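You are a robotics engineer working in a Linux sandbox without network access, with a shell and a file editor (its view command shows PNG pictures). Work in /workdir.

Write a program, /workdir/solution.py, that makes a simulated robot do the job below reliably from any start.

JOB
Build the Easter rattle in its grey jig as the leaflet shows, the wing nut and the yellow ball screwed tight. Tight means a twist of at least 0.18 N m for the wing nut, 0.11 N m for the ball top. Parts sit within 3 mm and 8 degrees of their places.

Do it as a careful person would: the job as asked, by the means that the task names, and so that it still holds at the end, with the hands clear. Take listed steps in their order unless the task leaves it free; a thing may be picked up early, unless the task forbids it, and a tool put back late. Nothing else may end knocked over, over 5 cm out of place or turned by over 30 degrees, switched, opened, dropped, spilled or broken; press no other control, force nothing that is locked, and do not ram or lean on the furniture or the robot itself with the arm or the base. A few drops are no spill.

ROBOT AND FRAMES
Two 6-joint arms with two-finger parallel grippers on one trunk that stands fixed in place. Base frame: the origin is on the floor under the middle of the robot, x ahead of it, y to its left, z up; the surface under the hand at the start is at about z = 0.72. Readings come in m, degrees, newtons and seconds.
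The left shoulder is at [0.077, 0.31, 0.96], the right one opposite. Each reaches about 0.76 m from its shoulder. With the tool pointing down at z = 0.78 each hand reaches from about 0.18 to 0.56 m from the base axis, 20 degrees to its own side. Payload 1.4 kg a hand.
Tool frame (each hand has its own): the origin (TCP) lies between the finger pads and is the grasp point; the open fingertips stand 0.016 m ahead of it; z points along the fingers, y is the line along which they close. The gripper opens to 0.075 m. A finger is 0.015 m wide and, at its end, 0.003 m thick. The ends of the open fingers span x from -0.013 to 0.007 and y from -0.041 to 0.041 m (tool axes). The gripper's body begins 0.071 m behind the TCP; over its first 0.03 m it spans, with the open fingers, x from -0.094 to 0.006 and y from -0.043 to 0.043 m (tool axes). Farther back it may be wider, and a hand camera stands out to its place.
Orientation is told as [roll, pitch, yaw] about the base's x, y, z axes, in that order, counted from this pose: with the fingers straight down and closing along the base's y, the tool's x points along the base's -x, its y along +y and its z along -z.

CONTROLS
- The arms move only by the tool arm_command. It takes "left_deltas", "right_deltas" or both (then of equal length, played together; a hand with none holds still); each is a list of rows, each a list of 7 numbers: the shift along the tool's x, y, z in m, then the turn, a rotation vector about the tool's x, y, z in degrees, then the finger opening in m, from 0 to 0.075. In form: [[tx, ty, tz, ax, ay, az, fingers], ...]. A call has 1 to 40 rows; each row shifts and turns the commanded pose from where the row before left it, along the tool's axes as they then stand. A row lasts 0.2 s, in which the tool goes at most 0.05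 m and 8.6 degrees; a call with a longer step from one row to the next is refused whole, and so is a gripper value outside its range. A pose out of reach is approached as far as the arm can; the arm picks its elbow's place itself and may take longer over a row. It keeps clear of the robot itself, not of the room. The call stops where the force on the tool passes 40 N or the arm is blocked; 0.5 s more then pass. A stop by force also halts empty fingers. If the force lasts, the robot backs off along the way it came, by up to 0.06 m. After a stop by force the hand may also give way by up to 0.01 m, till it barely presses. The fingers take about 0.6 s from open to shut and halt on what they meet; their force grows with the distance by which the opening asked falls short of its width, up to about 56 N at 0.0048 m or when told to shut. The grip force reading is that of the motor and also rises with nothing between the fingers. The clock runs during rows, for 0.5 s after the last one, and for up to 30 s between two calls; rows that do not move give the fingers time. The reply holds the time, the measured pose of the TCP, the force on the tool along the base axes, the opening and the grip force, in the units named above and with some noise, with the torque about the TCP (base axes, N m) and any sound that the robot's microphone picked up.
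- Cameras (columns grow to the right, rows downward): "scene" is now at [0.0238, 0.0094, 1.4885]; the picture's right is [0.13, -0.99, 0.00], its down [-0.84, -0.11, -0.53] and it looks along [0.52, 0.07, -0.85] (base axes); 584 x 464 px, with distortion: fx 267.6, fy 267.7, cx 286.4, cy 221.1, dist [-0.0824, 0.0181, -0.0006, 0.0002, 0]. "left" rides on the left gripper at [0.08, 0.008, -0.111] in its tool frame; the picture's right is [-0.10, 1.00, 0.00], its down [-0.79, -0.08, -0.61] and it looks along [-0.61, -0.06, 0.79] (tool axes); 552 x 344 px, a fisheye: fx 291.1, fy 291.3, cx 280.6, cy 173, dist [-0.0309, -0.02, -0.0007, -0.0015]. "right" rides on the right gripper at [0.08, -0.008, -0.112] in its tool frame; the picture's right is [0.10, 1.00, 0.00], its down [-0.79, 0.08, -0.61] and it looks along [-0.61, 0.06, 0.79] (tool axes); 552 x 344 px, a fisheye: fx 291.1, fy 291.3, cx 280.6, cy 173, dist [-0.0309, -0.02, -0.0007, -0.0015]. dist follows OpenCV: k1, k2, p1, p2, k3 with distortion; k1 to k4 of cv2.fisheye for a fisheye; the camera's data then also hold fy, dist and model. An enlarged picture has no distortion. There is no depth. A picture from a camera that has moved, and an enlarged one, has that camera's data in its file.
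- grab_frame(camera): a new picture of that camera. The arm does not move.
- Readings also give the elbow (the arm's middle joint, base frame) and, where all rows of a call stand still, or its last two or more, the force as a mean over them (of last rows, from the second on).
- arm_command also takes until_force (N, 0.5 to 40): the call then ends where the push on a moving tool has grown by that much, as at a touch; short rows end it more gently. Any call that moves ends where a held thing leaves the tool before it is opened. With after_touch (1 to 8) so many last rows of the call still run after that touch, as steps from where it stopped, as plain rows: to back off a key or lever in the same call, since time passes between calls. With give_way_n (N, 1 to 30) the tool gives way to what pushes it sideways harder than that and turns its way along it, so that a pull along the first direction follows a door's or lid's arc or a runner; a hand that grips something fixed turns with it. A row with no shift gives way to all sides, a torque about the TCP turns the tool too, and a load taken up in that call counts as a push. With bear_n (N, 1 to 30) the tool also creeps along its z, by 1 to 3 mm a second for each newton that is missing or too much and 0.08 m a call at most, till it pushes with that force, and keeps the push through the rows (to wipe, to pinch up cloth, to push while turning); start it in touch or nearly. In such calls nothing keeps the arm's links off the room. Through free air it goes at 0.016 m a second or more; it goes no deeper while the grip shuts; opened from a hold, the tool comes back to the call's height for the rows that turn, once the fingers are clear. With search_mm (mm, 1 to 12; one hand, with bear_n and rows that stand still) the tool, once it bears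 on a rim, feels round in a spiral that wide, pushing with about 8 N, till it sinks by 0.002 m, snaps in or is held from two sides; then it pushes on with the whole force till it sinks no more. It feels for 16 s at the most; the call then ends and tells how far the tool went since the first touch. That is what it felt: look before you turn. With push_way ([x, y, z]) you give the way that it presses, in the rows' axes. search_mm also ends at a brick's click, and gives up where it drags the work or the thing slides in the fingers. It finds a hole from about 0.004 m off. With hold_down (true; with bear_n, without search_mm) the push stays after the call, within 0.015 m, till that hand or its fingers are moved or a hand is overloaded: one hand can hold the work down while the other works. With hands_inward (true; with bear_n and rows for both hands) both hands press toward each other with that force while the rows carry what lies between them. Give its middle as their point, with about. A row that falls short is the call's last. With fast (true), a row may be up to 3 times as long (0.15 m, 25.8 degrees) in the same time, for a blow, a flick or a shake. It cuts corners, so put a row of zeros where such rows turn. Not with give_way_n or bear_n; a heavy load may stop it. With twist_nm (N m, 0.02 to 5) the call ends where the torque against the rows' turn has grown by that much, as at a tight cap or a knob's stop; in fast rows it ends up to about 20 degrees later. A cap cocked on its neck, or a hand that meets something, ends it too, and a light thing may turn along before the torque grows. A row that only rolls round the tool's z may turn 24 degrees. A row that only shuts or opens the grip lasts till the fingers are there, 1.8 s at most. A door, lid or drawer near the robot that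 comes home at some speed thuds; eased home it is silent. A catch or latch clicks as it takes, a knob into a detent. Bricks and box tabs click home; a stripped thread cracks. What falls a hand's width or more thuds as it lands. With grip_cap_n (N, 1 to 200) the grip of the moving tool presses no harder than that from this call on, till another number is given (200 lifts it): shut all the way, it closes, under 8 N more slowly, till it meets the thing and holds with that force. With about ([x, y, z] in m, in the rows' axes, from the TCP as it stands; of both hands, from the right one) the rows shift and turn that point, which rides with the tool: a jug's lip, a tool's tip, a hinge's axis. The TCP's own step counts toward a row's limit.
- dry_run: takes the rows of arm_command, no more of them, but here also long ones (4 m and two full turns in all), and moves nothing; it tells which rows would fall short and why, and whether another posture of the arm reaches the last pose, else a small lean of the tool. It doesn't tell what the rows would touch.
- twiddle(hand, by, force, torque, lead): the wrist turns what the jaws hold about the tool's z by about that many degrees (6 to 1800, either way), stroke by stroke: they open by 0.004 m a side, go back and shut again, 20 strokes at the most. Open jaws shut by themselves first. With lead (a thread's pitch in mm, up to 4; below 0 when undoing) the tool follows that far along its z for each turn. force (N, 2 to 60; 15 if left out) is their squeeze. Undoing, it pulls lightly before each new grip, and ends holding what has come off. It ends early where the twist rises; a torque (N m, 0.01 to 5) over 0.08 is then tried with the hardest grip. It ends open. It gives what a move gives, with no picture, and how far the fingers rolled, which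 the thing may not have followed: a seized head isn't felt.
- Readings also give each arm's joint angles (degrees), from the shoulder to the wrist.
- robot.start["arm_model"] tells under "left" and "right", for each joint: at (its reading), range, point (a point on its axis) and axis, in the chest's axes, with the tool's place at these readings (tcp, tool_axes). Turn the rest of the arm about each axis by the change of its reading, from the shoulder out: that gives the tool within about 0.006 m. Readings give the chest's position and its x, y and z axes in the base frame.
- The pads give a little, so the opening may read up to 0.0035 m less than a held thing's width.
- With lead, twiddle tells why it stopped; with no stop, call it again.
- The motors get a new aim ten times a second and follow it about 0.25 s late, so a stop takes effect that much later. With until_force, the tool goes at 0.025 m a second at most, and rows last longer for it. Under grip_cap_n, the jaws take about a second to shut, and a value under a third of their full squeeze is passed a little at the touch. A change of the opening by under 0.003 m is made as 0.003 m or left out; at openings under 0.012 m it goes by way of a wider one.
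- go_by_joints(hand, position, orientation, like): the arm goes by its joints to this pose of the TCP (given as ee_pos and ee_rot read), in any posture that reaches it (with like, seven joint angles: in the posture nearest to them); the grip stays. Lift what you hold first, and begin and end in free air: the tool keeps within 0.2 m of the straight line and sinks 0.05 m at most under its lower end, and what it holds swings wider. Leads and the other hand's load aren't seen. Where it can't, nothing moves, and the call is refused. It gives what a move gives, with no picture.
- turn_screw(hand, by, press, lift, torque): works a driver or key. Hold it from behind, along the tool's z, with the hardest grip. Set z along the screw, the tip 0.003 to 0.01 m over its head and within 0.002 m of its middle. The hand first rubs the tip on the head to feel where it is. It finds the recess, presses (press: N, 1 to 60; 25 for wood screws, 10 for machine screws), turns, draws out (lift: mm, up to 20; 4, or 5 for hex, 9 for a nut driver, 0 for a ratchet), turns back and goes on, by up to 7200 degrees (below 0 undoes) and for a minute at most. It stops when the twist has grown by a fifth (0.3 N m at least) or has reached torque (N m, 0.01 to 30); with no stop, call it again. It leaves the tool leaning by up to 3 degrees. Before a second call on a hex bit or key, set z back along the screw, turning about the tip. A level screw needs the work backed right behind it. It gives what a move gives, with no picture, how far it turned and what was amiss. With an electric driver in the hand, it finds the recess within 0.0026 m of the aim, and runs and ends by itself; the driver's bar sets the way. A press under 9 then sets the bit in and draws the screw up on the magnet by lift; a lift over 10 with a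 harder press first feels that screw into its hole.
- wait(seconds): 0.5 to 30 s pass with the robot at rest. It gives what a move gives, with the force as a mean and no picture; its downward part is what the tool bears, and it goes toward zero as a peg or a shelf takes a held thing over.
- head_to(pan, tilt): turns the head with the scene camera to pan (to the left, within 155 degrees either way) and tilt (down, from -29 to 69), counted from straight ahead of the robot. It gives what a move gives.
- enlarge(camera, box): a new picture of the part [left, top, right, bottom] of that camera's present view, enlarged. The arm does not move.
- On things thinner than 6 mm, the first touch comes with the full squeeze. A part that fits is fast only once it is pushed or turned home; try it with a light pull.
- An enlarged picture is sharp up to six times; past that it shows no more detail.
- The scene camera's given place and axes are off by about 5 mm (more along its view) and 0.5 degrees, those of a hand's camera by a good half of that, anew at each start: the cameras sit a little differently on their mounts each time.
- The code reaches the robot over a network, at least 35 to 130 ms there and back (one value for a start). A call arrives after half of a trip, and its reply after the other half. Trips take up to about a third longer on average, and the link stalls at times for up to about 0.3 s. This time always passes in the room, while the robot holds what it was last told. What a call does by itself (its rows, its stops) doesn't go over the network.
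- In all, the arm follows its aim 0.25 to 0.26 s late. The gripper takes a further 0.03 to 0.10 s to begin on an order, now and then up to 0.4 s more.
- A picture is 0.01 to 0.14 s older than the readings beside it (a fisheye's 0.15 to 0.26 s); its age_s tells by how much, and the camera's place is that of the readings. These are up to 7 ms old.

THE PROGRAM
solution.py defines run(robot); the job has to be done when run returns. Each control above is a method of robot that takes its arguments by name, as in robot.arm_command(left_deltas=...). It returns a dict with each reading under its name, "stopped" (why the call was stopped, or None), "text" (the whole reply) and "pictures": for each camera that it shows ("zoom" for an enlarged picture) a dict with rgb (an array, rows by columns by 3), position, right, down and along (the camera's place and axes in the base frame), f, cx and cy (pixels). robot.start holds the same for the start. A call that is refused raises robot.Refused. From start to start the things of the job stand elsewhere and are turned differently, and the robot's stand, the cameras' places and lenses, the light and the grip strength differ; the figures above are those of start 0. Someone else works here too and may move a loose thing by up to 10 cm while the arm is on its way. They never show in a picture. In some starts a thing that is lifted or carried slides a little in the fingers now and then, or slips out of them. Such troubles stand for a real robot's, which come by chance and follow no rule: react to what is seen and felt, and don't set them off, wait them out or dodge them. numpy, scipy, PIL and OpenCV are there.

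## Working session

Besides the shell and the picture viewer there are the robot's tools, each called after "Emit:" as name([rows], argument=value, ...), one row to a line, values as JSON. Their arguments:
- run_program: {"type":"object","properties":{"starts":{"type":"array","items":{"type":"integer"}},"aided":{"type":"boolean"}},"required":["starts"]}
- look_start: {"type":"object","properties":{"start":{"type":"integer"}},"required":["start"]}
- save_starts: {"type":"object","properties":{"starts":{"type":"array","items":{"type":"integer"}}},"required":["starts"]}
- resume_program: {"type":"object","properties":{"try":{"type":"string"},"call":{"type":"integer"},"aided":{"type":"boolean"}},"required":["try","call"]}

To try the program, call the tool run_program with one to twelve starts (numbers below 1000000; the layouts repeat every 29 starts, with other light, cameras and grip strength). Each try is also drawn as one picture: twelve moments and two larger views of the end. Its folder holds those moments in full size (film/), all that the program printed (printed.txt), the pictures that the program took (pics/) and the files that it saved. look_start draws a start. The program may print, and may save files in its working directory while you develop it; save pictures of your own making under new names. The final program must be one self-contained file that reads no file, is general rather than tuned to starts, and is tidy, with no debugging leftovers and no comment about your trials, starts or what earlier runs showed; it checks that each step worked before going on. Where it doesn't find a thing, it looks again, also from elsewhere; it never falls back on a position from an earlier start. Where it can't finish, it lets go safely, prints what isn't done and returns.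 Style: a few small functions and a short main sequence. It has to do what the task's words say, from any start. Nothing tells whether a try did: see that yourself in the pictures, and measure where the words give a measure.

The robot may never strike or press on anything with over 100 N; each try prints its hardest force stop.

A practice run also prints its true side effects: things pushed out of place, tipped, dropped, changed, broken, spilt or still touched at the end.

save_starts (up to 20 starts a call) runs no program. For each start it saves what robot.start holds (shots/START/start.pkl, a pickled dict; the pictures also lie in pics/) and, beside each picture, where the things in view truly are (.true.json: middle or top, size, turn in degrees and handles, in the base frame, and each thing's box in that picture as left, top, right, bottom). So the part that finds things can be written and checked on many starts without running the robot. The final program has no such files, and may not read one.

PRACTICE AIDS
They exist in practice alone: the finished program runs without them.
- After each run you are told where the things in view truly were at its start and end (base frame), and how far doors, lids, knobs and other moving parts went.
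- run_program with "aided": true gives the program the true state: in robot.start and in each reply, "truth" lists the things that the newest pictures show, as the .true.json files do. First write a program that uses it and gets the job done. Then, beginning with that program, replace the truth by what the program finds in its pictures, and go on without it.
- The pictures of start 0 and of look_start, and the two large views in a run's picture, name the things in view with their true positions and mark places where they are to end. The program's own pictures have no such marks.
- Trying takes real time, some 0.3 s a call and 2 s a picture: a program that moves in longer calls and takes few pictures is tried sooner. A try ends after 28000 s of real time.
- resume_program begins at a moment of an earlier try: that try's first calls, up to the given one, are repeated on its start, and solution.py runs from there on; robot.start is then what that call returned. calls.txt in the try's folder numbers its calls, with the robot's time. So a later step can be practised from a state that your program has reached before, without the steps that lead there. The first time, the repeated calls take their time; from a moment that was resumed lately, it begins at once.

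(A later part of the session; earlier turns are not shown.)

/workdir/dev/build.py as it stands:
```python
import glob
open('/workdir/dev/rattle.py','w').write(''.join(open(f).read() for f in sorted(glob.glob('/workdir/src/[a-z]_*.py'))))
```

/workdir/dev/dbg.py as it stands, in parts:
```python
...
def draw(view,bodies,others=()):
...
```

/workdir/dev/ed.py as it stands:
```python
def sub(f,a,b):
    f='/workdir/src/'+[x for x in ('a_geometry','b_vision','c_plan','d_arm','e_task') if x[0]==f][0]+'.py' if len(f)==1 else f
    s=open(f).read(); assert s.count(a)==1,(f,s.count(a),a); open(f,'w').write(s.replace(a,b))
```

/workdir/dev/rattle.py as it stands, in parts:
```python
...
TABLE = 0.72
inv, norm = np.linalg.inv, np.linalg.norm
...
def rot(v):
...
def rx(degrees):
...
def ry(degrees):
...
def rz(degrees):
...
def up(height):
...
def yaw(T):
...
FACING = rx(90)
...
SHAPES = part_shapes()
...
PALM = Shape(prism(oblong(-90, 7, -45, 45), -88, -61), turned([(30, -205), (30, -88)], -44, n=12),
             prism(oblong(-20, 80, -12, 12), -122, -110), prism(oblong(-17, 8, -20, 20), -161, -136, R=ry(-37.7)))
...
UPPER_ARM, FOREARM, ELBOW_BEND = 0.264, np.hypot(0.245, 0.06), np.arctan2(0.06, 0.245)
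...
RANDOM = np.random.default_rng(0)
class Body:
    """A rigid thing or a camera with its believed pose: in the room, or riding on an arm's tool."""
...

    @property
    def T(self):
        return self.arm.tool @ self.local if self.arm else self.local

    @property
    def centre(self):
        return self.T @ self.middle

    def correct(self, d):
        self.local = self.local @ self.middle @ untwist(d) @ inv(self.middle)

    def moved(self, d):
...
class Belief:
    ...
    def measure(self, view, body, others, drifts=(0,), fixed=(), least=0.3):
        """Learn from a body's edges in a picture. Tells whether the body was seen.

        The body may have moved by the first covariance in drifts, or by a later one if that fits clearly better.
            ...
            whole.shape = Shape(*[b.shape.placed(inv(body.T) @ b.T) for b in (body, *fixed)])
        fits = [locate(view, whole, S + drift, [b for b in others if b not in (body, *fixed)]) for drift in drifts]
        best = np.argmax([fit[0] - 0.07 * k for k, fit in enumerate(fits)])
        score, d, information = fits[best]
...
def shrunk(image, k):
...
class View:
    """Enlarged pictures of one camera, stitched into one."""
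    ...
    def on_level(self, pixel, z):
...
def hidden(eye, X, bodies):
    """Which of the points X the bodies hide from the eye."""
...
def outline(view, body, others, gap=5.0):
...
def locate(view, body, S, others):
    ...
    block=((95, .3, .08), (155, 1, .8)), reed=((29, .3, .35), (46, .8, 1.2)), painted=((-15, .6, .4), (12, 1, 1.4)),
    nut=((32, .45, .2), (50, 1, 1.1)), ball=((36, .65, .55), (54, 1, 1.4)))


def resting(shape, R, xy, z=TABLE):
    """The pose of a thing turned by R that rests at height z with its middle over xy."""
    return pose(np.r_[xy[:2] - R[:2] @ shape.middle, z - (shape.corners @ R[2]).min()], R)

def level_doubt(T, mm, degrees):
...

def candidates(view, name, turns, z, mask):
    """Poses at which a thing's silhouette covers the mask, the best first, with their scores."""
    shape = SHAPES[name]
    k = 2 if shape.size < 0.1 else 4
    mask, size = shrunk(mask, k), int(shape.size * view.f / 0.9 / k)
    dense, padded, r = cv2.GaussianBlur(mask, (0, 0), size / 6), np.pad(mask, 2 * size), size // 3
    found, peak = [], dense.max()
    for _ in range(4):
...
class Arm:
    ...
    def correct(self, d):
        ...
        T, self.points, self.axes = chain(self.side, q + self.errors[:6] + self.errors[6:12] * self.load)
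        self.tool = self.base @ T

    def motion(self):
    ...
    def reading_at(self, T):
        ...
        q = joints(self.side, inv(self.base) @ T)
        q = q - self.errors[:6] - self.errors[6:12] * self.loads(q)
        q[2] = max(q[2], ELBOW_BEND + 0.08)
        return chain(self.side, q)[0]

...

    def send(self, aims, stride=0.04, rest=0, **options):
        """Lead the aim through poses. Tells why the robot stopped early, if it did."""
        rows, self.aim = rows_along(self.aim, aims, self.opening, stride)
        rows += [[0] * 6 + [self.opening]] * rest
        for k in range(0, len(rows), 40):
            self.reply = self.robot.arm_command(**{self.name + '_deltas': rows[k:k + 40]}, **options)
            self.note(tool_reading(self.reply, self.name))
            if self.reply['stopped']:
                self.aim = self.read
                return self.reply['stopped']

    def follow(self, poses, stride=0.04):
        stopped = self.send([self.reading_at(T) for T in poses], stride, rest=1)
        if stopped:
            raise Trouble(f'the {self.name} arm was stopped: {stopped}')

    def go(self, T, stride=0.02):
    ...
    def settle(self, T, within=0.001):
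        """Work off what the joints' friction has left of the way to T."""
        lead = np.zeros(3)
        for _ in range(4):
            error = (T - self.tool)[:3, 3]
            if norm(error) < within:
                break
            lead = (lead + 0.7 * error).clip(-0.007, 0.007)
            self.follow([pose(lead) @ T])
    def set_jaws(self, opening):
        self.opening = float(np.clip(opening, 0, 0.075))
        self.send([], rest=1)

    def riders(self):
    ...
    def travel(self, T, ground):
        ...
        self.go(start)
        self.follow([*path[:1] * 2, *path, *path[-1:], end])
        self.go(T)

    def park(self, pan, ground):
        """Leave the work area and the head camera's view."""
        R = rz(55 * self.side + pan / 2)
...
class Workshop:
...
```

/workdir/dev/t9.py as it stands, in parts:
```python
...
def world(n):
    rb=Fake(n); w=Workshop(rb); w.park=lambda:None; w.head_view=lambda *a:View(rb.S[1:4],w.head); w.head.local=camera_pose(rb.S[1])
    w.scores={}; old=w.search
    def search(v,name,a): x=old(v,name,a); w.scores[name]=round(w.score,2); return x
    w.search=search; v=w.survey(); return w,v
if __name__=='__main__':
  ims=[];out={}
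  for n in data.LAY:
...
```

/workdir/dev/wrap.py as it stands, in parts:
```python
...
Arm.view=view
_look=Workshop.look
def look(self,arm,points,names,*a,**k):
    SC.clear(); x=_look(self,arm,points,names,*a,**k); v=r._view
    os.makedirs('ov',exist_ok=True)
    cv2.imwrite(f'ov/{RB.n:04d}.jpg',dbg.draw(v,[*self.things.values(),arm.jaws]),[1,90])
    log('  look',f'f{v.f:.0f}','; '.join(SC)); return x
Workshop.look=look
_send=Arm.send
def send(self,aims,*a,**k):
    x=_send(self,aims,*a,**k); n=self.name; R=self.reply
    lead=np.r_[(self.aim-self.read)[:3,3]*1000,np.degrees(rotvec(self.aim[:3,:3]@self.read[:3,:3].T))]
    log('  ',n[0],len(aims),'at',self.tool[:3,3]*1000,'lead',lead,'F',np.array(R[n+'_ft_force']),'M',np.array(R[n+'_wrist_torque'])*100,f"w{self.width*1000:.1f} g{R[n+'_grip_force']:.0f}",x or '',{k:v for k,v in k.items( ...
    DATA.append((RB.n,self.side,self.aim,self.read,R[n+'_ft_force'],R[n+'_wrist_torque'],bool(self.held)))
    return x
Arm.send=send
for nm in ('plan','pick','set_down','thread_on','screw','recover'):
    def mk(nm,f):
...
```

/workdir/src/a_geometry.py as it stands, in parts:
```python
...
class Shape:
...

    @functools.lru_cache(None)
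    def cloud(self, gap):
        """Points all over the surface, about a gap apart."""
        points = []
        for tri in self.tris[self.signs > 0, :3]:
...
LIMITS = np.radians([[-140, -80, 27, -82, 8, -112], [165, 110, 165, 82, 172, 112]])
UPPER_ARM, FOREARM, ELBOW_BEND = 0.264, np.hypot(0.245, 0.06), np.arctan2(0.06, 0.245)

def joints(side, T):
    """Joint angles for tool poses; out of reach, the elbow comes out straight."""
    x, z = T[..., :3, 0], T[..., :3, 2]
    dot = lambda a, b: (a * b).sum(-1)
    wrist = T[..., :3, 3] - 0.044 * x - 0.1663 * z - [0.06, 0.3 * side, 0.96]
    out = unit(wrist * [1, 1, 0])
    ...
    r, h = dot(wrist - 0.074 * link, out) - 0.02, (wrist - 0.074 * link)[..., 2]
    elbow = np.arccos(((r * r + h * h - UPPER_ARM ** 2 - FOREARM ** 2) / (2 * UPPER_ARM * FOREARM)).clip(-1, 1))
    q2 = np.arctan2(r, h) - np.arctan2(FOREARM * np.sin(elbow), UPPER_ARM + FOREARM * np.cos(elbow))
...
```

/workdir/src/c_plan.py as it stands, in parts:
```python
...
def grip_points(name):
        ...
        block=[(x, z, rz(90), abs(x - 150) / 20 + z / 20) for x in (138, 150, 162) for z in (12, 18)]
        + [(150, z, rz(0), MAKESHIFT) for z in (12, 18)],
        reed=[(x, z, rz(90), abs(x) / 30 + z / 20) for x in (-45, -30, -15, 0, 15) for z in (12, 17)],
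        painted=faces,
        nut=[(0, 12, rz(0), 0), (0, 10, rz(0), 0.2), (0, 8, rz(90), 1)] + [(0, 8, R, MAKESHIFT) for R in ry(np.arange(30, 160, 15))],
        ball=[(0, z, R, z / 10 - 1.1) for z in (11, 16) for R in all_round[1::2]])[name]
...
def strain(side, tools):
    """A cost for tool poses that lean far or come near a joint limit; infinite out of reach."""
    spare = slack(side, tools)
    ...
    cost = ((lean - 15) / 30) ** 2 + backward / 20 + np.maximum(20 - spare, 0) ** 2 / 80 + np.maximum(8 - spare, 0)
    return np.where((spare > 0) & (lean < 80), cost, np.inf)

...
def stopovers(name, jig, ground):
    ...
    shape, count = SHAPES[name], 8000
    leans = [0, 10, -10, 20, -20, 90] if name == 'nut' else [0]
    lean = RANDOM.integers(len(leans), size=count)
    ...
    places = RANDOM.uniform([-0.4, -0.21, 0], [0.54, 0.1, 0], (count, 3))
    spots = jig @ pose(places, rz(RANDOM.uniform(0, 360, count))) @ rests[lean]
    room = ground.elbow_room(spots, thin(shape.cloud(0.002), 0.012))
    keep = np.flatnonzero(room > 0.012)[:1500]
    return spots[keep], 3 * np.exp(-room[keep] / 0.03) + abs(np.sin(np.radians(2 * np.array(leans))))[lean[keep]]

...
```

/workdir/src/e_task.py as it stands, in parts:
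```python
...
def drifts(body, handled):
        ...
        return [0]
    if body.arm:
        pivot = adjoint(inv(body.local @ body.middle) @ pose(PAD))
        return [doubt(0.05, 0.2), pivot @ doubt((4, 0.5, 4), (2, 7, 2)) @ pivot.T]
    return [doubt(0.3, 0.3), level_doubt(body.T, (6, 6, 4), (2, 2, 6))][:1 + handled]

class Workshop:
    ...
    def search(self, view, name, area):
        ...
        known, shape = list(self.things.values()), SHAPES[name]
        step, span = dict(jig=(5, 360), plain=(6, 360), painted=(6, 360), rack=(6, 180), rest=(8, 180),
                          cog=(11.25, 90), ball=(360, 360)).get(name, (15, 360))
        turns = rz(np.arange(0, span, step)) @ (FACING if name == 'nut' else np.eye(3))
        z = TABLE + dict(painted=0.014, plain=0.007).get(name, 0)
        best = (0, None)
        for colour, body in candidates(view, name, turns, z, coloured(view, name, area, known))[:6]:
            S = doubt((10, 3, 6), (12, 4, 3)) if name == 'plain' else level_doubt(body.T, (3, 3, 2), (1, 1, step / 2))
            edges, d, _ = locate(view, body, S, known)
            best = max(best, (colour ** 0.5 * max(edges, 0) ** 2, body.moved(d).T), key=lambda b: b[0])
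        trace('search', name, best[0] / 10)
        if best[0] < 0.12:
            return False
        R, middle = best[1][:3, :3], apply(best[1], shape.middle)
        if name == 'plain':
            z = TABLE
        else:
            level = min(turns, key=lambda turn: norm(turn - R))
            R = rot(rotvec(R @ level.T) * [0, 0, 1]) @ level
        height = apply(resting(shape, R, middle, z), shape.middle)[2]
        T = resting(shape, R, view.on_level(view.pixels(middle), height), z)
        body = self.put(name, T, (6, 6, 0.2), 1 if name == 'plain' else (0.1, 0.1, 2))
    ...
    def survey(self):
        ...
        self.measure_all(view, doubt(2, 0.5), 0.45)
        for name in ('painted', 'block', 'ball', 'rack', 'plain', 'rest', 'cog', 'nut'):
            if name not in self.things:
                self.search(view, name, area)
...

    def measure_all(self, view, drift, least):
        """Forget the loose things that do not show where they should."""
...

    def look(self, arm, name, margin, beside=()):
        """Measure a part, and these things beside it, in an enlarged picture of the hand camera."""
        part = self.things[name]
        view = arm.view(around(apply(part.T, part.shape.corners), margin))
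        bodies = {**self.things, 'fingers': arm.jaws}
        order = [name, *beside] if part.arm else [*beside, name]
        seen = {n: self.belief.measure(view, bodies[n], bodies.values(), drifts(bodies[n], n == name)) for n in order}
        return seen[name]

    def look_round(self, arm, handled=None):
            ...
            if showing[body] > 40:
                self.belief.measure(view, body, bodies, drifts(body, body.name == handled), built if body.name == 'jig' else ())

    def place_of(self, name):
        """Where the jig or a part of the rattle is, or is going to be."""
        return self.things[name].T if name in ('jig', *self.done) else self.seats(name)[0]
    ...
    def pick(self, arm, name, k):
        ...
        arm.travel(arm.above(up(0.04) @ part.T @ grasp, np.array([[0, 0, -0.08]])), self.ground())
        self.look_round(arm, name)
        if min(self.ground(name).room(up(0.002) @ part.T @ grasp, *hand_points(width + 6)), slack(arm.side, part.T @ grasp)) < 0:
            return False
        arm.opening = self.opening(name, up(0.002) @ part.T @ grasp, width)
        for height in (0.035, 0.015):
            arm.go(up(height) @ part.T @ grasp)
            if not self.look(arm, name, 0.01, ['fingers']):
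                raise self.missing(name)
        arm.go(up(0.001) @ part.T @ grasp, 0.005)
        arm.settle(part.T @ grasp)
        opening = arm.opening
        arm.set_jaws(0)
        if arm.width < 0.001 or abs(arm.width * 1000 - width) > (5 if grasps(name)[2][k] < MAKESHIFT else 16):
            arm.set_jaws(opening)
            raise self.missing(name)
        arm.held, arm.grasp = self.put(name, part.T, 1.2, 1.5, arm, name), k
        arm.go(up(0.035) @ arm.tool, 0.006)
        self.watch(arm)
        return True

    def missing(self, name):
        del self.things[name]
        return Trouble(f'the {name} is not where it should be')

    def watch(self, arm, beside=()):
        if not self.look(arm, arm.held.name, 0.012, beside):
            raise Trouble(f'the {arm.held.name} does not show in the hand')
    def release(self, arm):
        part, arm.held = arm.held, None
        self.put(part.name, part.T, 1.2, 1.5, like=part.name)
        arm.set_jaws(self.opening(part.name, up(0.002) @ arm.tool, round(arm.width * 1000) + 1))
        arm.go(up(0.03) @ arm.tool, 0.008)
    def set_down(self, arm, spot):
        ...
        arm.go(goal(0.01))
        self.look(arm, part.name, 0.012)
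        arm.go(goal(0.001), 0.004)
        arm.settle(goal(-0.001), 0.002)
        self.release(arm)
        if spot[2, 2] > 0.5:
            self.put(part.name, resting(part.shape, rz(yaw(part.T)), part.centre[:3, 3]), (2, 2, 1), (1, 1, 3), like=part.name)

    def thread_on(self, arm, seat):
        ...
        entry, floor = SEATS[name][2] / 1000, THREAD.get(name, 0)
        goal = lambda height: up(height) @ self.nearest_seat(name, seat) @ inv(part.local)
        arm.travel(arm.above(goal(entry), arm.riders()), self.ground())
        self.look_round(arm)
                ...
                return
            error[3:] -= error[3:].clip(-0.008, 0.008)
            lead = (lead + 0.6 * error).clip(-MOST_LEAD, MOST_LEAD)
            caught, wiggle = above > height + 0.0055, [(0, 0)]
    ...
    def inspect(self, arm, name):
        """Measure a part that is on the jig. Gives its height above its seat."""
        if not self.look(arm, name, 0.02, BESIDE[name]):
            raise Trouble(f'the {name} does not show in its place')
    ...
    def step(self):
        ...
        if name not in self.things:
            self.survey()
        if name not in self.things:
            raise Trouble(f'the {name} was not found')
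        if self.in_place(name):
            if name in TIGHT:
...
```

View /tmp/a.png

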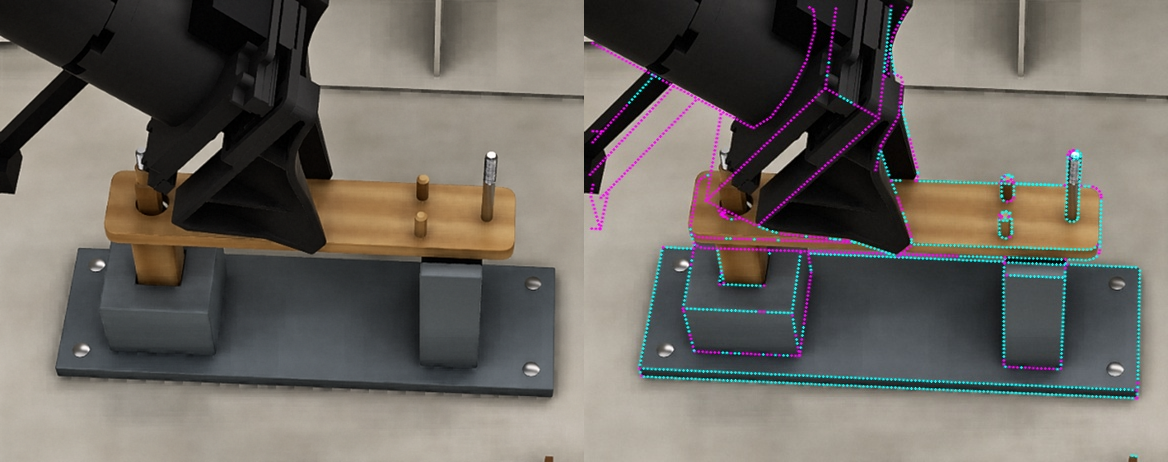

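```bash
cd /workdir/dev; cat > /tmp/e2.py <<'EOF'
from ed import sub
# kinematics
sub('a','"""Joint angles for tool poses; out of reach, the elbow comes out straight."""','"""Joint angles for tool poses; out of reach, the arm points at them with its elbow nearly straight."""')
sub('a',"(2 * UPPER_ARM * FOREARM)).clip(-1, 1))","(2 * UPPER_ARM * FOREARM)).clip(-1, 0.99))")
sub('d',"        self.tool = self.base @ T\n","        self.tool = self.base @ T @ inv(chain(self.side, q)[0]) @ self.read\n")
sub('d',"""        q = q - self.errors[:6] - self.errors[6:12] * self.loads(q)
        q[2] = max(q[2], ELBOW_BEND + 0.08)
        return chain(self.side, q)[0]""","""        return chain(self.side, q - self.errors[:6] - self.errors[6:12] * self.loads(q))[0]""")
sub('d','''        """Lead the aim through poses. Tells why the robot stopped early, if it did."""
        rows, self.aim = rows_along(self.aim, aims, self.opening, stride)
        rows += [[0] * 6 + [self.opening]] * rest
        for k in range(0, len(rows), 40):
            self.reply = self.robot.arm_command(**{self.name + '_deltas': rows[k:k + 40]}, **options)
            self.note(tool_reading(self.reply, self.name))
            if self.reply['stopped']:
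                self.aim = self.read
                return self.reply['stopped']

    def follow(self, poses, stride=0.04):
        stopped = self.send([self.reading_at(T) for T in poses], stride, rest=1)
        if stopped:
            raise Trouble(f'the {self.name} arm was stopped: {stopped}')
''','''        """Lead the aim through poses. Where the robot stops or falls short, it aims at where it has got to."""
        rows, self.aim = rows_along(self.aim, aims, self.opening, stride)
        rows.append([0] * 6 + [self.opening])
        for k in range(0, len(rows), 40):
            self.reply = self.robot.arm_command(**{self.name + '_deltas': rows[k:k + 40]})
            self.note(tool_reading(self.reply, self.name))
            if self.reply['stopped'] or 'out of reach' in self.reply['text']:
                self.aim = self.read
                break
        if self.reply['stopped']:
            raise Trouble(f"the {self.name} arm was stopped: {self.reply['stopped']}")

    def follow(self, poses, stride=0.04):
        self.send([self.reading_at(T) for T in poses], stride)
''')
sub('d',"def send(self, aims, stride=0.04, rest=0, **options):","def send(self, aims, stride=0.04):")
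sub('d',"        self.send([], rest=1)\n","        self.send([])\n")
sub('d','''        """Work off what the joints' friction has left of the way to T."""
        lead = np.zeros(3)
        for _ in range(4):
            error = (T - self.tool)[:3, 3]
            if norm(error) < within:
                break
''','''        """Work off what the joints' friction has left of the way to T, unless something bears the hand."""
        lead = np.zeros(3)
        for _ in range(4):
            error = (T - self.tool)[:3, 3]
            if self.reply[self.name + '_ft_force'][2] > 4:
                error[2] = 0
            if norm(error) < within:
                break
''')
sub('d','''        self.follow([*path[:1] * 2, *path, *path[-1:], end])
''','''        self.follow([*path[:1] * 2, *path, *path[-1:], end])
        lag = twist(inv(self.read) @ self.aim)
        if norm(lag[:3]) > 0.008 or norm(lag[3:]) > 0.03:
            self.aim = self.read
''')
sub('d','''    @property
    def base(self):''','''    @property
    def blinds(self):
        """What of the arm may stand between a camera and the work."""
        ends = apply(self.base, self.points[2:4])
        along = unit(ends[1] - ends[0])
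        forearm = pose(ends[0], np.c_[self.axes[3], np.cross(along, self.axes[3]), along])
        return [Body(PALM, self.tool), Body(FOREARM_SHAPE, forearm)]

    @property
    def base(self):''')
sub('a','''

@functools.lru_cache(None)
def hand_points''','''FOREARM_SHAPE = Shape(prism(square(70), 0, 290))


@functools.lru_cache(None)
def hand_points''')
# planner
sub('c','''    """A cost for tool poses that lean far or come near a joint limit; infinite out of reach."""''','''    """A cost for tool poses that lean far or come near a joint limit; infinite out of reach or at the trunk."""''')
sub('c','''    return np.where((spare > 0) & (lean < 80), cost, np.inf)''','''    x, y, z = np.moveaxis(tools[..., :3, :] @ WRIST, -1, 0)
    return np.where((spare > 0) & (lean < 97) & ((x > 0.21) | (abs(y) > 0.17) | (z > 0.93)), cost, np.inf)''')
sub('a',"    wrist = T[..., :3, 3] - 0.044 * x - 0.1663 * z - [0.06, 0.3 * side, 0.96]","    wrist = T[..., :3, :] @ WRIST - [0.06, 0.3 * side, 0.96]")
sub('a',"UPPER_ARM, FOREARM, ELBOW_BEND =","WRIST = np.array([-0.044, 0, -0.1663, 1])  # in the tool's frame\nUPPER_ARM, FOREARM, ELBOW_BEND =")
sub('c',"[(150, z, rz(0), MAKESHIFT) for z in (12, 18)]","[(150, z, rz(0), 2 + z / 20) for z in (12, 18)]")
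sub('c',"""nut=[(0, 12, rz(0), 0), (0, 10, rz(0), 0.2), (0, 8, rz(90), 1)] + [(0, 8, R, MAKESHIFT) for R in ry(np.arange(30, 160, 15))],""",
"""nut=[(0, z, rz(a), abs(a) / 20 + 1.2 - z / 10) for z in (10, 12) for a in (0, -10, 10, -20, 20)] + [(0, 8, rz(90), 1)]
        + [(0, 8, ry(a), MAKESHIFT + 2 * abs(np.sin(np.radians(2 * a)))) for a in range(15, 180, 15)],""")
sub('c',"    leans = [0, 10, -10, 20, -20, 90] if name == 'nut' else [0]","    leans = [0, 10, 20, 30, 90] if name == 'nut' else [0]")
sub('c',"abs(np.sin(np.radians(2 * np.array(leans))))[lean[keep]]","np.array(leans)[lean[keep]] / 30")
# task
sub('e','''    if body.arm:
        pivot = adjoint(inv(body.local @ body.middle) @ pose(PAD))
        return [doubt(0.05, 0.2), pivot @ doubt((4, 0.5, 4), (2, 7, 2)) @ pivot.T]
    return [doubt(0.3, 0.3), level_doubt(body.T, (6, 6, 4), (2, 2, 6))][:1 + handled]''','''    roll = doubt(0, (0, 0, 14 * (body.name == 'nut')))
    if body.arm:
        pivot = adjoint(inv(body.local @ body.middle) @ pose(PAD))
        return [doubt(0.05, 0.2), pivot @ doubt((4, 0.5, 4), (2, 7, 2)) @ pivot.T + roll]
    return [doubt(0.3, 0.3), level_doubt(body.T, (6, 6, 2), (2, 2, 6)) + roll][:1 + handled]''')
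sub('e','''    def look(self, arm, name, margin, beside=()):
        """Measure a part, and these things beside it, in an enlarged picture of the hand camera."""
        part = self.things[name]
        view = arm.view(around(apply(part.T, part.shape.corners), margin))
        bodies = {**self.things, 'fingers': arm.jaws}
        order = [name, *beside] if part.arm else [*beside, name]
        seen = {n: self.belief.measure(view, bodies[n], bodies.values(), drifts(bodies[n], n == name)) for n in order}
        return seen[name]
''','''    def measure(self, view, names, handled, bodies):
        """Measure things in a picture. Tells whether the handled one shows; None if it is hidden."""
        named = {body.name: body for body in bodies}
        return {n: self.belief.measure(view, named[n], bodies, drifts(named[n], n == handled)) for n in names}[handled]

    def look(self, arm, name, beside=(), with_head=False):
        """Measure a part and things beside it with the hand's camera, and with the head's too if asked.

        Tells whether the part may be where it is believed to be.
        """
        part, bodies = self.things[name], [*self.things.values(), arm.jaws]
        view = arm.view(around(apply(part.T, part.shape.corners), 0.015))
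        seen = [self.measure(view, [name, *beside] if part.arm else [*beside, name], name, bodies)]
        if with_head:
            view = View([enlarged(self.robot, 'scene', self.head, around(part.centre[:3, 3], 0.09))], self.head)
            seen.append(self.measure(view, dict.fromkeys(['jig', *beside, name]), name, bodies + arm.blinds))
        return any(seen) or False not in seen
''')
sub('b','''        """Learn from a body's edges in a picture. Tells whether the body was seen.
''','''        """Learn from a body's edges in a picture. Tells whether the body was seen; None if it is hidden.
''')
sub('b','''        fits = [locate(view, whole, S + drift, [b for b in others if b not in (body, *fixed)]) for drift in drifts]
''','''        others = [b for b in others if b not in (body, *fixed)]
        if len(outline(view, whole, others)[0]) < 20:
            return None
        fits = [locate(view, whole, S + drift, others) for drift in drifts]
''')
sub('e','''        self.look_round(arm, name)
        if min(self.ground(name).room(up(0.002) @ part.T @ grasp, *hand_points(width + 6)), slack(arm.side, part.T @ grasp)) < 0:
            return False
        arm.opening = self.opening(name, up(0.002) @ part.T @ grasp, width)
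        for height in (0.035, 0.015):
            arm.go(up(height) @ part.T @ grasp)
            if not self.look(arm, name, 0.01, ['fingers']):
                raise self.missing(name)
        arm.go(up(0.001) @ part.T @ grasp, 0.005)
        arm.settle(part.T @ grasp)
        opening = arm.opening
        arm.set_jaws(0)
        if arm.width < 0.001 or abs(arm.width * 1000 - width) > (5 if grasps(name)[2][k] < MAKESHIFT else 16):
            arm.set_jaws(opening)
            raise self.missing(name)
        arm.held, arm.grasp = self.put(name, part.T, 1.2, 1.5, arm, name), k
        arm.go(up(0.035) @ arm.tool, 0.006)
        self.watch(arm)
        return True
''','''        self.look_round(arm, name)
        for height in (0.035, 0.015, 0.001):
            tool = part.T @ grasp
            if min(self.ground(name).room(up(0.002) @ tool, *hand_points(width + 6)), slack(arm.side, tool)) < 0:
                return False
            if name == 'nut':
                tool = up(max(TABLE - apply(tool, arm.jaws.shape.corners)[:, 2].min(), -0.003)) @ tool
            arm.opening = self.opening(name, up(0.002) @ part.T @ grasp, width)
            arm.go(up(height) @ tool, max(height / 2, 0.005))
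            if height > 0.01 and not self.look(arm, name, ['fingers']):
                raise self.missing(name)
        arm.settle(tool)
        opening, makeshift = arm.opening, grasps(name)[2][k] >= MAKESHIFT
        arm.set_jaws(0)
        if arm.width < 0.001 or abs(arm.width * 1000 - width) > 5 and not makeshift:
            arm.set_jaws(opening)
            raise self.missing(name)
        arm.held, arm.grasp = self.put(name, part.T, 1.2, 1.5, arm, name), k
        arm.go(up(0.035) @ arm.tool, 0.006)
        if not makeshift:
            self.watch(arm)
        return True
''')
sub('e','''        if not self.look(arm, arm.held.name, 0.012, beside):''','''        if arm.width < 0.001 or not self.look(arm, arm.held.name, beside, bool(beside)):''')
sub('e','''        part, arm.held = arm.held, None
        self.put(part.name, part.T, 1.2, 1.5, like=part.name)
''','''        arm.follow([up(-0.001) @ arm.tool])
        part, arm.held = arm.held, None
        self.put(part.name, part.T, 1.2, 1.5, like=part.name)
''')
sub('e','''        self.look(arm, part.name, 0.012)
        arm.go(goal(0.001), 0.004)
        arm.settle(goal(-0.001), 0.002)
        self.release(arm)
        if spot[2, 2] > 0.5:
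            self.put(part.name, resting(part.shape, rz(yaw(part.T)), part.centre[:3, 3]), (2, 2, 1), (1, 1, 3), like=part.name)
''','''        seen = self.look(arm, part.name, with_head=True)
        arm.go(goal(0.001), 0.004)
        arm.settle(goal(0), 0.002)
        self.release(arm)
        R = rz(yaw(part.T)) if spot[2, 2] > 0.5 else part.T[:3, :3]
        self.put(part.name, resting(part.shape, R, part.centre[:3, 3]), (2, 2, 0.5), (1, 1, 3), like=part.name)
        if not seen:
            del self.things[part.name]
''')
sub('e','''        goal = lambda height: up(height) @ self.nearest_seat(name, seat) @ inv(part.local)
''','''        seat = seat @ grasps(name)[0][arm.grasp] @ part.local
        goal = lambda height: up(height) @ self.nearest_seat(name, seat) @ inv(part.local)
''')
sub('e',"            error[3:] -= error[3:].clip(-0.008, 0.008)\n","            error[3:] -= error[3:].clip(-0.001 / part.shape.size, 0.001 / part.shape.size)\n")
sub('e',"        if not self.look(arm, name, 0.02, BESIDE[name]):","        if not self.look(arm, name, BESIDE[name], True):")
sub('e',"""            S = doubt((10, 3, 6), (12, 4, 3)) if name == 'plain' else level_doubt(body.T, (3, 3, 2), (1, 1, step / 2))
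""","""            S = doubt((10, 3, 6), (12, 4, 3)) if name == 'plain' else level_doubt(body.T, (3, 3, 2), (1, 1, step / 2))
""")
# wrapper
sub('/workdir/dev/wrap.py',"""    SC.clear(); x=_look(self,arm,points,names,*a,**k); v=r._view
    os.makedirs('ov',exist_ok=True)
    cv2.imwrite(f'ov/{RB.n:04d}.jpg',dbg.draw(v,[*self.things.values(),arm.jaws]),[1,90])
    log('  look',f'f{v.f:.0f}','; '.join(SC)); return x
Workshop.look=look""","""    SC.clear(); x=_look(self,arm,points,names,*a,**k); v=arm
    os.makedirs('ov',exist_ok=True)
    cv2.imwrite(f'ov/{RB.n:04d}.jpg',dbg.draw(v,[b for b in a[0] if b.name]),[1,90])
    log('  look' if v.camera.arm else '  lookH',f'f{v.f:.0f}','; '.join(SC)); return x
Workshop.measure=look""")
sub('/workdir/dev/wrap.py',"_look=Workshop.look\n","_look=Workshop.measure\n")
sub('/workdir/dev/wrap.py',"""    x=_send(self,aims,*a,**k); n=self.name; R=self.reply
""","""    try: _send(self,aims,*a,**k)
    finally: logsend(self,aims)
def logsend(self,aims,k={}):
    n=self.name; R=self.reply; x=R['stopped'] or ' '.join(l[-110:] for l in R['text'].split('\\n') if ': ' not in l[:28] and 'joints allow' not in l)
""")
sub('/workdir/dev/wrap.py',"""bool(self.held)))
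    return x
""","""bool(self.held)))
""")
EOF
PYTHONPATH=. python /tmp/e2.py && python build.py && cat t10.py dbg.py data.py
```

```text
import time,pickle,sys
from rattle import *
import rattle as r, data
from t9 import Fake
np.set_printoptions(precision=2,suppress=True,linewidth=200)
F=pickle.load(open('/tmp/found2.pkl','rb'))
def world(n):
    rb=Fake(n); w=Workshop(rb)
    for k,T in F[n].items(): w.put(k,T,1,1)
    tr=data.truth(n)
    if 'nut' not in w.things: w.put('nut',data.true_pose('nut',tr['nut']),1,1)
    b=w.things['plain']; b.local[:3,3]+=np.array(tr['plain']['centre'])-b.centre[:3,3]
    return w
def desc(side,T):
    return f"lean {np.degrees(np.arccos(-T[2,2])):.0f} xz {T[2,0]:.1f} sl {slack(side,T):.0f}"
def play(w,verbose=True):
    hops=0
    for _ in range(20):
        if len(w.done)==8: return hops
        t0=time.time(); nxt=ORDER[len(w.done)]
        for name in [*w.hemmed_in(),nxt]:
            p=w.plan(name)
            if p: break
        if not p: print('  ',name,'TROUBLE'); w.put(name,w.seats(name)[0],1,1); w.done.append(name); hops+=100; continue
        arm,k,T,seat=p
        G=grasps(name)[0][k]; P=w.things[name].T
        worst=min(slack(arm.side,P@G),slack(arm.side,T@G))
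        if verbose and (not seat or worst<6 or verbose>1): print(f'   {name:8s}{arm.name:6s}',(apply(G,PAD)*1000).round(0),grasps(name)[1][k],'| pick',desc(arm.side,P@G),'| put',desc(arm.side,T@G),'SEAT' if seat else (inv(w.things['jig'].T)@T)[:2,3],'' if name==nxt else 'EARLY',f'{time.time()-t0:.1f}s')
        w.put(name,T,1,1)
        if seat: w.done.append(name)
        else: hops+=1
    print('   LOOP',nxt); return 1000
if __name__=='__main__':
  for n in (map(int,sys.argv[1:]) if len(sys.argv)>1 else data.LAY):
    w=world(n); print('layout',n,w.things['jig'].T[:2,3]); play(w)
import cv2,numpy as np
import rattle as r
def draw(view,bodies,others=()):
    img=view.rgb[...,::-1].copy()
    for body in bodies:
        X,uv,normal=r.outline(view,body,[b for b in [*bodies,*others] if b is not body],4)
        if not len(X): continue
        at,clear=r.edge_offsets(view,uv,normal,4)
        good=(np.minimum(2*clear,1)*np.exp(-(at/1.8)**2)).max(1)>0.4
        for p,g in zip(uv,good): cv2.circle(img,tuple(np.round(p*16).astype(int)),12,(255,255,0) if g else (255,0,255),-1,cv2.LINE_AA,4)
    return img
import json,pickle
from models import *
LAY=(1,2,3,4,5,6,7,8,9,10,12,13)
SH={n:f() for n,f in ALL.items()}
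def truth(n):
    out={}
    for c in('scene','left','right'):
        for t in json.load(open(f'/workdir/shots/{n}/pics/000_{c}.true.json'))['things']: out[t['name']]=t
    return {k:out[v] for k,v in TRUE.items() if v in out}
def shots(n): return pickle.load(open(f'/workdir/runs/006_start{n}/shots.pkl','rb'))
def true_pose(k,t):
    R=rz(t['yaw'])@(rx(90) if k=='nut' else np.eye(3)); return pose(np.array(t['centre'])-R@SH[k].middle,R)
def silhouette(view,body):
    m=np.zeros(view.rgb.shape[:2],np.uint8)
    for t in view.pixels(ap(body.T,body.shape.tris[body.shape.weights>0,:3])): cv2.fillConvexPoly(m,np.round(t).astype(np.int32),1)
    return m
def mosaic(pics):
    f=np.mean([p['f'] for p in pics])
    lo=np.min([-np.array([p['cx'],p['cy']])/p['f'] for p in pics],0)*f
    hi=np.max([(np.array(p['rgb'].shape[1::-1])-[p['cx'],p['cy']])/p['f'] for p in pics],0)*f
    size=tuple((hi-lo).astype(int)); rgb=np.zeros((size[1],size[0],3),np.uint8)
    for p in pics:
        k=f/p['f']; M=np.array([[k,0,-lo[0]-k*p['cx']],[0,k,-lo[1]-k*p['cy']]])
        cv2.warpAffine(p['rgb'],M,size,rgb,cv2.INTER_CUBIC,cv2.BORDER_TRANSPARENT)
    return dict(pics[0],rgb=rgb,f=f,cx=-lo[0],cy=-lo[1])
```

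```bash
cd /workdir/dev; cat > /tmp/e3.py <<'EOF'
from ed import sub
sub('b','''    nut=((32, .45, .2), (50, 1, 1.1)), ball=((36, .65, .55), (54, 1, 1.4)))
''','''    nut=((32, .45, .2), (50, 1, 1.1)), ball=((36, .65, .55), (54, 1, 1.4)))
UPRIGHT = np.eye(3)
ATTITUDES = dict(  # the ways in which a thing may lie, the usual one first
    handle=[FACING, UPRIGHT], cog=[UPRIGHT, FACING], block=[UPRIGHT, FACING], reed=[UPRIGHT, FACING],
    nut=[*FACING @ rz([0, 20, -20]), UPRIGHT, rx(120)], ball=[UPRIGHT, FACING @ rz(15), rx(180)])
''')
sub('b','''def candidates(view, name, turns, z, mask):
    """Poses at which a thing's silhouette covers the mask, the best first, with their scores."""
    shape = SHAPES[name]
    k = 2 if shape.size < 0.1 else 4
    mask, size = shrunk(mask, k), int(shape.size * view.f / 0.9 / k)
''','''def candidates(view, name, turns, z, mask):
    """Poses at which a thing's silhouette covers the mask, the best first, with their scores."""
    shape = SHAPES[name]
    size = shape.size * view.f / norm(view.on_level(view.size / 2, z) - view.camera.T[:3, 3])
    k = 2 if size < 150 else 4
    mask, size = shrunk(mask, k), int(size / k)
''')
sub('e','''        step, span = dict(jig=(5, 360), plain=(6, 360), painted=(6, 360), rack=(6, 180), rest=(8, 180),
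                          cog=(11.25, 90), ball=(360, 360)).get(name, (15, 360))
        turns = rz(np.arange(0, span, step)) @ (FACING if name == 'nut' else np.eye(3))
        z = TABLE + dict(painted=0.014, plain=0.007).get(name, 0)
        best = (0, None)
        for colour, body in candidates(view, name, turns, z, coloured(view, name, area, known))[:6]:
            S = doubt((10, 3, 6), (12, 4, 3)) if name == 'plain' else level_doubt(body.T, (3, 3, 2), (1, 1, step / 2))
            edges, d, _ = locate(view, body, S, known)
            best = max(best, (colour ** 0.5 * max(edges, 0) ** 2, body.moved(d).T), key=lambda b: b[0])
        trace('search', name, best[0] / 10)
        if best[0] < 0.12:
            return False
        R, middle = best[1][:3, :3], apply(best[1], shape.middle)
        if name == 'plain':
            z = TABLE
        else:
            level = min(turns, key=lambda turn: norm(turn - R))
            R = rot(rotvec(R @ level.T) * [0, 0, 1]) @ level
        height = apply(resting(shape, R, middle, z), shape.middle)[2]
''','''        step, mask, fits = 6 if shape.size > 0.1 else 15, coloured(view, name, area, known), [(0, None, None)]
        z = TABLE + dict(painted=0.014, plain=0.007).get(name, 0)
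        for k, attitude in enumerate(ATTITUDES.get(name, [UPRIGHT])):
            for colour, body in candidates(view, name, rz(np.arange(0, 360, step)) @ attitude, z, mask)[:4 if k else 6]:
                S = doubt((10, 3, 6), (12, 4, 3)) if name == 'plain' else level_doubt(body.T, (3, 3, 2), (1, 1, step / 2))
                edges, d, _ = locate(view, body, S, known)
                fits.append((max(colour, 0) ** 0.5 * max(edges, 0) ** 2 * (0.8 if k else 1), body.moved(d).T, body.T[:3, :3]))
        score, T, level = max(fits, key=lambda fit: fit[0])
        trace('search', name, score / 10, level[2] if score else '')
        if score < 0.12:
            return False
        R, middle = T[:3, :3], apply(T, shape.middle)
        if name != 'plain':
            R = rot(rotvec(R @ level.T) * [0, 0, 1]) @ level
        if name == 'plain' or 'rest' in self.things and norm((middle - self.things['rest'].T[:3, 3])[:2]) > 0.07:
            z = TABLE
        height = apply(resting(shape, R, middle, z), shape.middle)[2]
''')
sub('e','''        for name in ('painted', 'block', 'ball', 'rack', 'plain', 'rest', 'cog', 'nut'):
''','''        for name in ('painted', 'block', 'ball', 'rack', 'plain', 'rest', 'cog', 'handle', 'reed', 'nut'):
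''')
sub('e','''    def measure_all(self, view, drift, least):''','''    def viewpoint(self, patches, weights):
        """Choose (arm, tool pose, which patches show) for a hand camera to see most of the table's weighted patches."""
        count, options = 1500, []
        targets = patches[RANDOM.choice(len(patches), count, p=weights / weights.sum())]
        R = rz(RANDOM.uniform(0, 360, count)) @ rx(RANDOM.uniform(140, 180, count)) @ rz(RANDOM.uniform(0, 360, count))
        cameras = pose(targets + R @ [0, 0.05, -0.28], R)
        for side, arm in self.arms.items():
            tools = cameras @ inv(arm.camera.local)
            cost = strain(side, tools) + np.where(self.ground().room(tools, arm.riders(), 2) > 0.03, 0, np.inf)
            for k in np.argsort(cost)[:min(np.isfinite(cost).sum(), 30)]:
                x, y, z = apply(inv(cameras[k]), patches).T
                shows = (abs(x) < 0.45 * z) & (y > -0.45 * z) & (y < 0.05 * z) & (z < 0.4)
                shows[shows] = ~hidden(cameras[k, :3, 3], patches[shows], self.things.values())
                options.append((weights @ shows, arm, tools[k], shows))
        return max(options, key=lambda option: option[0])[1:] if options else None

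    def scout(self, name, near=None):
        """Look for a part with the hands' cameras: near a place, or else first where the head does not see."""
        jig = self.things['jig'].T
        patches = apply(jig, np.mgrid[-0.4:0.5:0.02, -0.22:0.16:0.02, :1].reshape(3, -1).T)
        if near is None:
            weights = 1 + 20. * hidden(self.head.T[:3, 3], patches, self.things.values())
        else:
            weights = np.exp(-norm(patches - near, axis=1) / 0.03)
        for _ in range(8 if near is None else 1):
            choice = self.viewpoint(patches, weights)
            if name in self.things or not choice:
                break
            arm, tool, shows = choice
            self.arms[-arm.side].park(self.pan, self.ground())
            arm.opening = 0.075
            arm.travel(tool, self.ground())
            view = self.look_round(arm)
            self.search(view, name, [view.on_level(view.size * at, TABLE) for at in oblong(0, 1, 0, 0.7)])
            weights[shows] *= 0.01

    def measure_all(self, view, drift, least):''')
sub('e','''built if body.name == 'jig' else ())

''','''built if body.name == 'jig' else ())
        return view

''')
sub('e','''            if height > 0.01 and not self.look(arm, name, ['fingers']):
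                raise self.missing(name)
''','''            if height > 0.01 and not self.look(arm, name, ['fingers']):
                return self.seek(name)
''')
sub('e','''            arm.set_jaws(opening)
            raise self.missing(name)
''','''            arm.set_jaws(opening)
            return self.seek(name)
''')
sub('e','''    def missing(self, name):
        del self.things[name]
        return Trouble(f'the {name} is not where it should be')
''','''    def seek(self, name):
        """Look for a part that is not where it was."""
        self.scout(name, self.things.pop(name).centre[:3, 3])
''')
sub('e','''        if not seen:
            del self.things[part.name]
''','''        if not seen:
            self.seek(part.name)
''')
sub('e','''            self.survey()
        if name not in self.things:
            raise''','''            self.survey()
            self.scout(name)
        if name not in self.things:
            raise''')
sub('e',"""            choice = self.viewpoint(patches, weights)
            if name in self.things or not choice:
""","""            choice = name not in self.things and self.viewpoint(patches, weights)
            if not choice:
""")
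sub('c','''    leans = [0, 10, 20, 30, 90] if name == 'nut' else [0]
    lean = RANDOM.integers(len(leans), size=count)
    rests = np.array([resting(shape, R, np.zeros(2), 0) for R in rx(leans)])
''','''    turns = [*rx([0, 10, 20, 30]), *ATTITUDES[name][:3]] if name == 'nut' else [UPRIGHT, *ATTITUDES.get(name, [])[:2]]
    turn = RANDOM.integers(len(turns), size=count)
    rests = np.array([resting(shape, R, np.zeros(2), 0) for R in turns])
''')
sub('c',"@ rests[lean]\n","@ rests[turn]\n")
sub('c',"np.array(leans)[lean[keep]] / 30","2 * np.arccos(spots[keep, 2, 2].clip(-1, 1))")
sub('/workdir/dev/wrap.py',"for nm in ('plan','pick',","for nm in ('scout','plan','pick',")
EOF
PYTHONPATH=. python /tmp/e3.py && python build.py && python - <<'EOF'
s=open('/workdir/dev/t9.py').read()
a=s.index("    w.scores={}"); b=s.index("if __name__")
s=s[:a]+"""    w.scores={}
    def tr(tag,name,*a):
        if tag=='search': w.scores[name]=(round(a[0]*10,2),*([np.round(a[1],1)] if name in ('nut','ball','cog','block','handle','reed') and a[0] and abs(a[1][2 if name!='nut' else 1])<0.99 else []))
    r.trace=tr; v=w.survey(); return w,v
"""+s[b:]
s=s.replace("{k}:{x}","{k}:{' '.join(map(str,x))}").replace("f'{k}:{' '.join(map(str,x))}'",'''k+':'+' '.join(map(str,x))''')
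open('/workdir/dev/t9.py','w').write(s)
EOF
python t9.py 2>&1 | cut -c1-200
```

```text
1 6.6s jig:0.65 painted:0.42 block:0.7 ball:0.56 rack:0.71 plain:0.47 rest:0.38 cog:0.39 nut:0.32
    handle[ 3 -1  0]y1 plain[-2  1  2]y-1 reed[3 0 0]y1 tilt 23 23 missing set()
2 6.9s jig:0.59 painted:0.42 block:0.76 ball:0.84 rack:0.81 plain:0.53 rest:0.3 cog:0.45 nut:0.39
    handle[5 0 0]y1 plain[-4  4 -1]y1 painted[-3  1  0]y1 reed[5 0 0]y1 ball[1 5 0]y161 nut[-4 -1  0]y-1 rack[5 0 0]y1 rest[-5  1  0]y1 tilt 5 5 missing set()
3 6.3s jig:0.65 painted:0.44 block:0.69 ball:0.88 rack:0.8 plain:0.42 rest:0.32 cog:0.47 nut:0.27
    plain[ 5  0 -1]y-0 painted[5 1 0]y-1 tilt 24 20 missing set()
4 6.3s jig:0.62 painted:0.42 block:0.54 ball:0.86 rack:0.73 plain:0.63 rest:0.17 cog:0.37 nut:0.33
    plain[ 10   7 -13]y1 rack[-3  0  0]y179 tilt 1 0 missing set()
5 6.2s jig:0.6 painted:0.46 block:0.76 ball:0.86 rack:0.78 plain:0.59 rest:0.3 cog:0.34 nut:0.32
    plain[ 3  4 -6]y0 tilt 5 6 missing set()
6 6.4s jig:0.62 painted:0.47 block:0.81 ball:0.89 rack:0.72 plain:0.51 rest:0.37 cog:0.41 nut:0.28 [ 0.   0.9 -0.5]
    plain[-1  0  1]y0 tilt 3 3 missing set()
7 6.3s jig:0.63 painted:0.42 block:0.68 ball:0.78 rack:0.79 plain:0.51 rest:0.34 cog:0.35 nut:0.34
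    plain[ 0  1 -1]y1 tilt 5 7 missing set()
8 6.4s jig:0.52 painted:0.35 block:0.75 ball:0.78 rack:0.81 plain:0.38 rest:0.36 cog:0.32 nut:0.25
    plain[1 0 1]y0 tilt 3 2 missing set()
9 6.4s jig:0.56 painted:0.44 block:0.83 ball:0.87 rack:0.73 plain:0.61 rest:0.15 cog:0.44 nut:0.34
    handle[ 3 -1  0]y1 plain[  4   8 -13]y1 painted[-3  0  0]y1 reed[ 3 -1  0]y1 rack[ 3 -1  0]y-180 rest[-5  0  0]y-180 tilt 1 0 missing set()
10 6.6s jig:0.66 painted:0.36 block:0.7 ball:0.85 rack:0.81 plain:0.49 rest:0.23 cog:0.4 nut:0.34
    plain[ 1 -1  2]y-1 painted[3 1 0]y-0 tilt 23 23 missing set()
12 6.2s jig:0.5 painted:0.43 block:0.68 ball:0.81 rack:0.73 plain:0.48 rest:0.49 cog:0.41 nut:0.37
    plain[0 1 0]y1 tilt 5 5 missing set()
13 5.0s jig:0.48 painted:0.41 block:0.8 ball:0.86 rack:0.67 plain:0.48 rest:0.32 cog:0.39 nut:0.0
    plain[ 3 -4  0]y-1 painted[ 5 -3  0]y-0 tilt 11 9 missing {'nut'}
```

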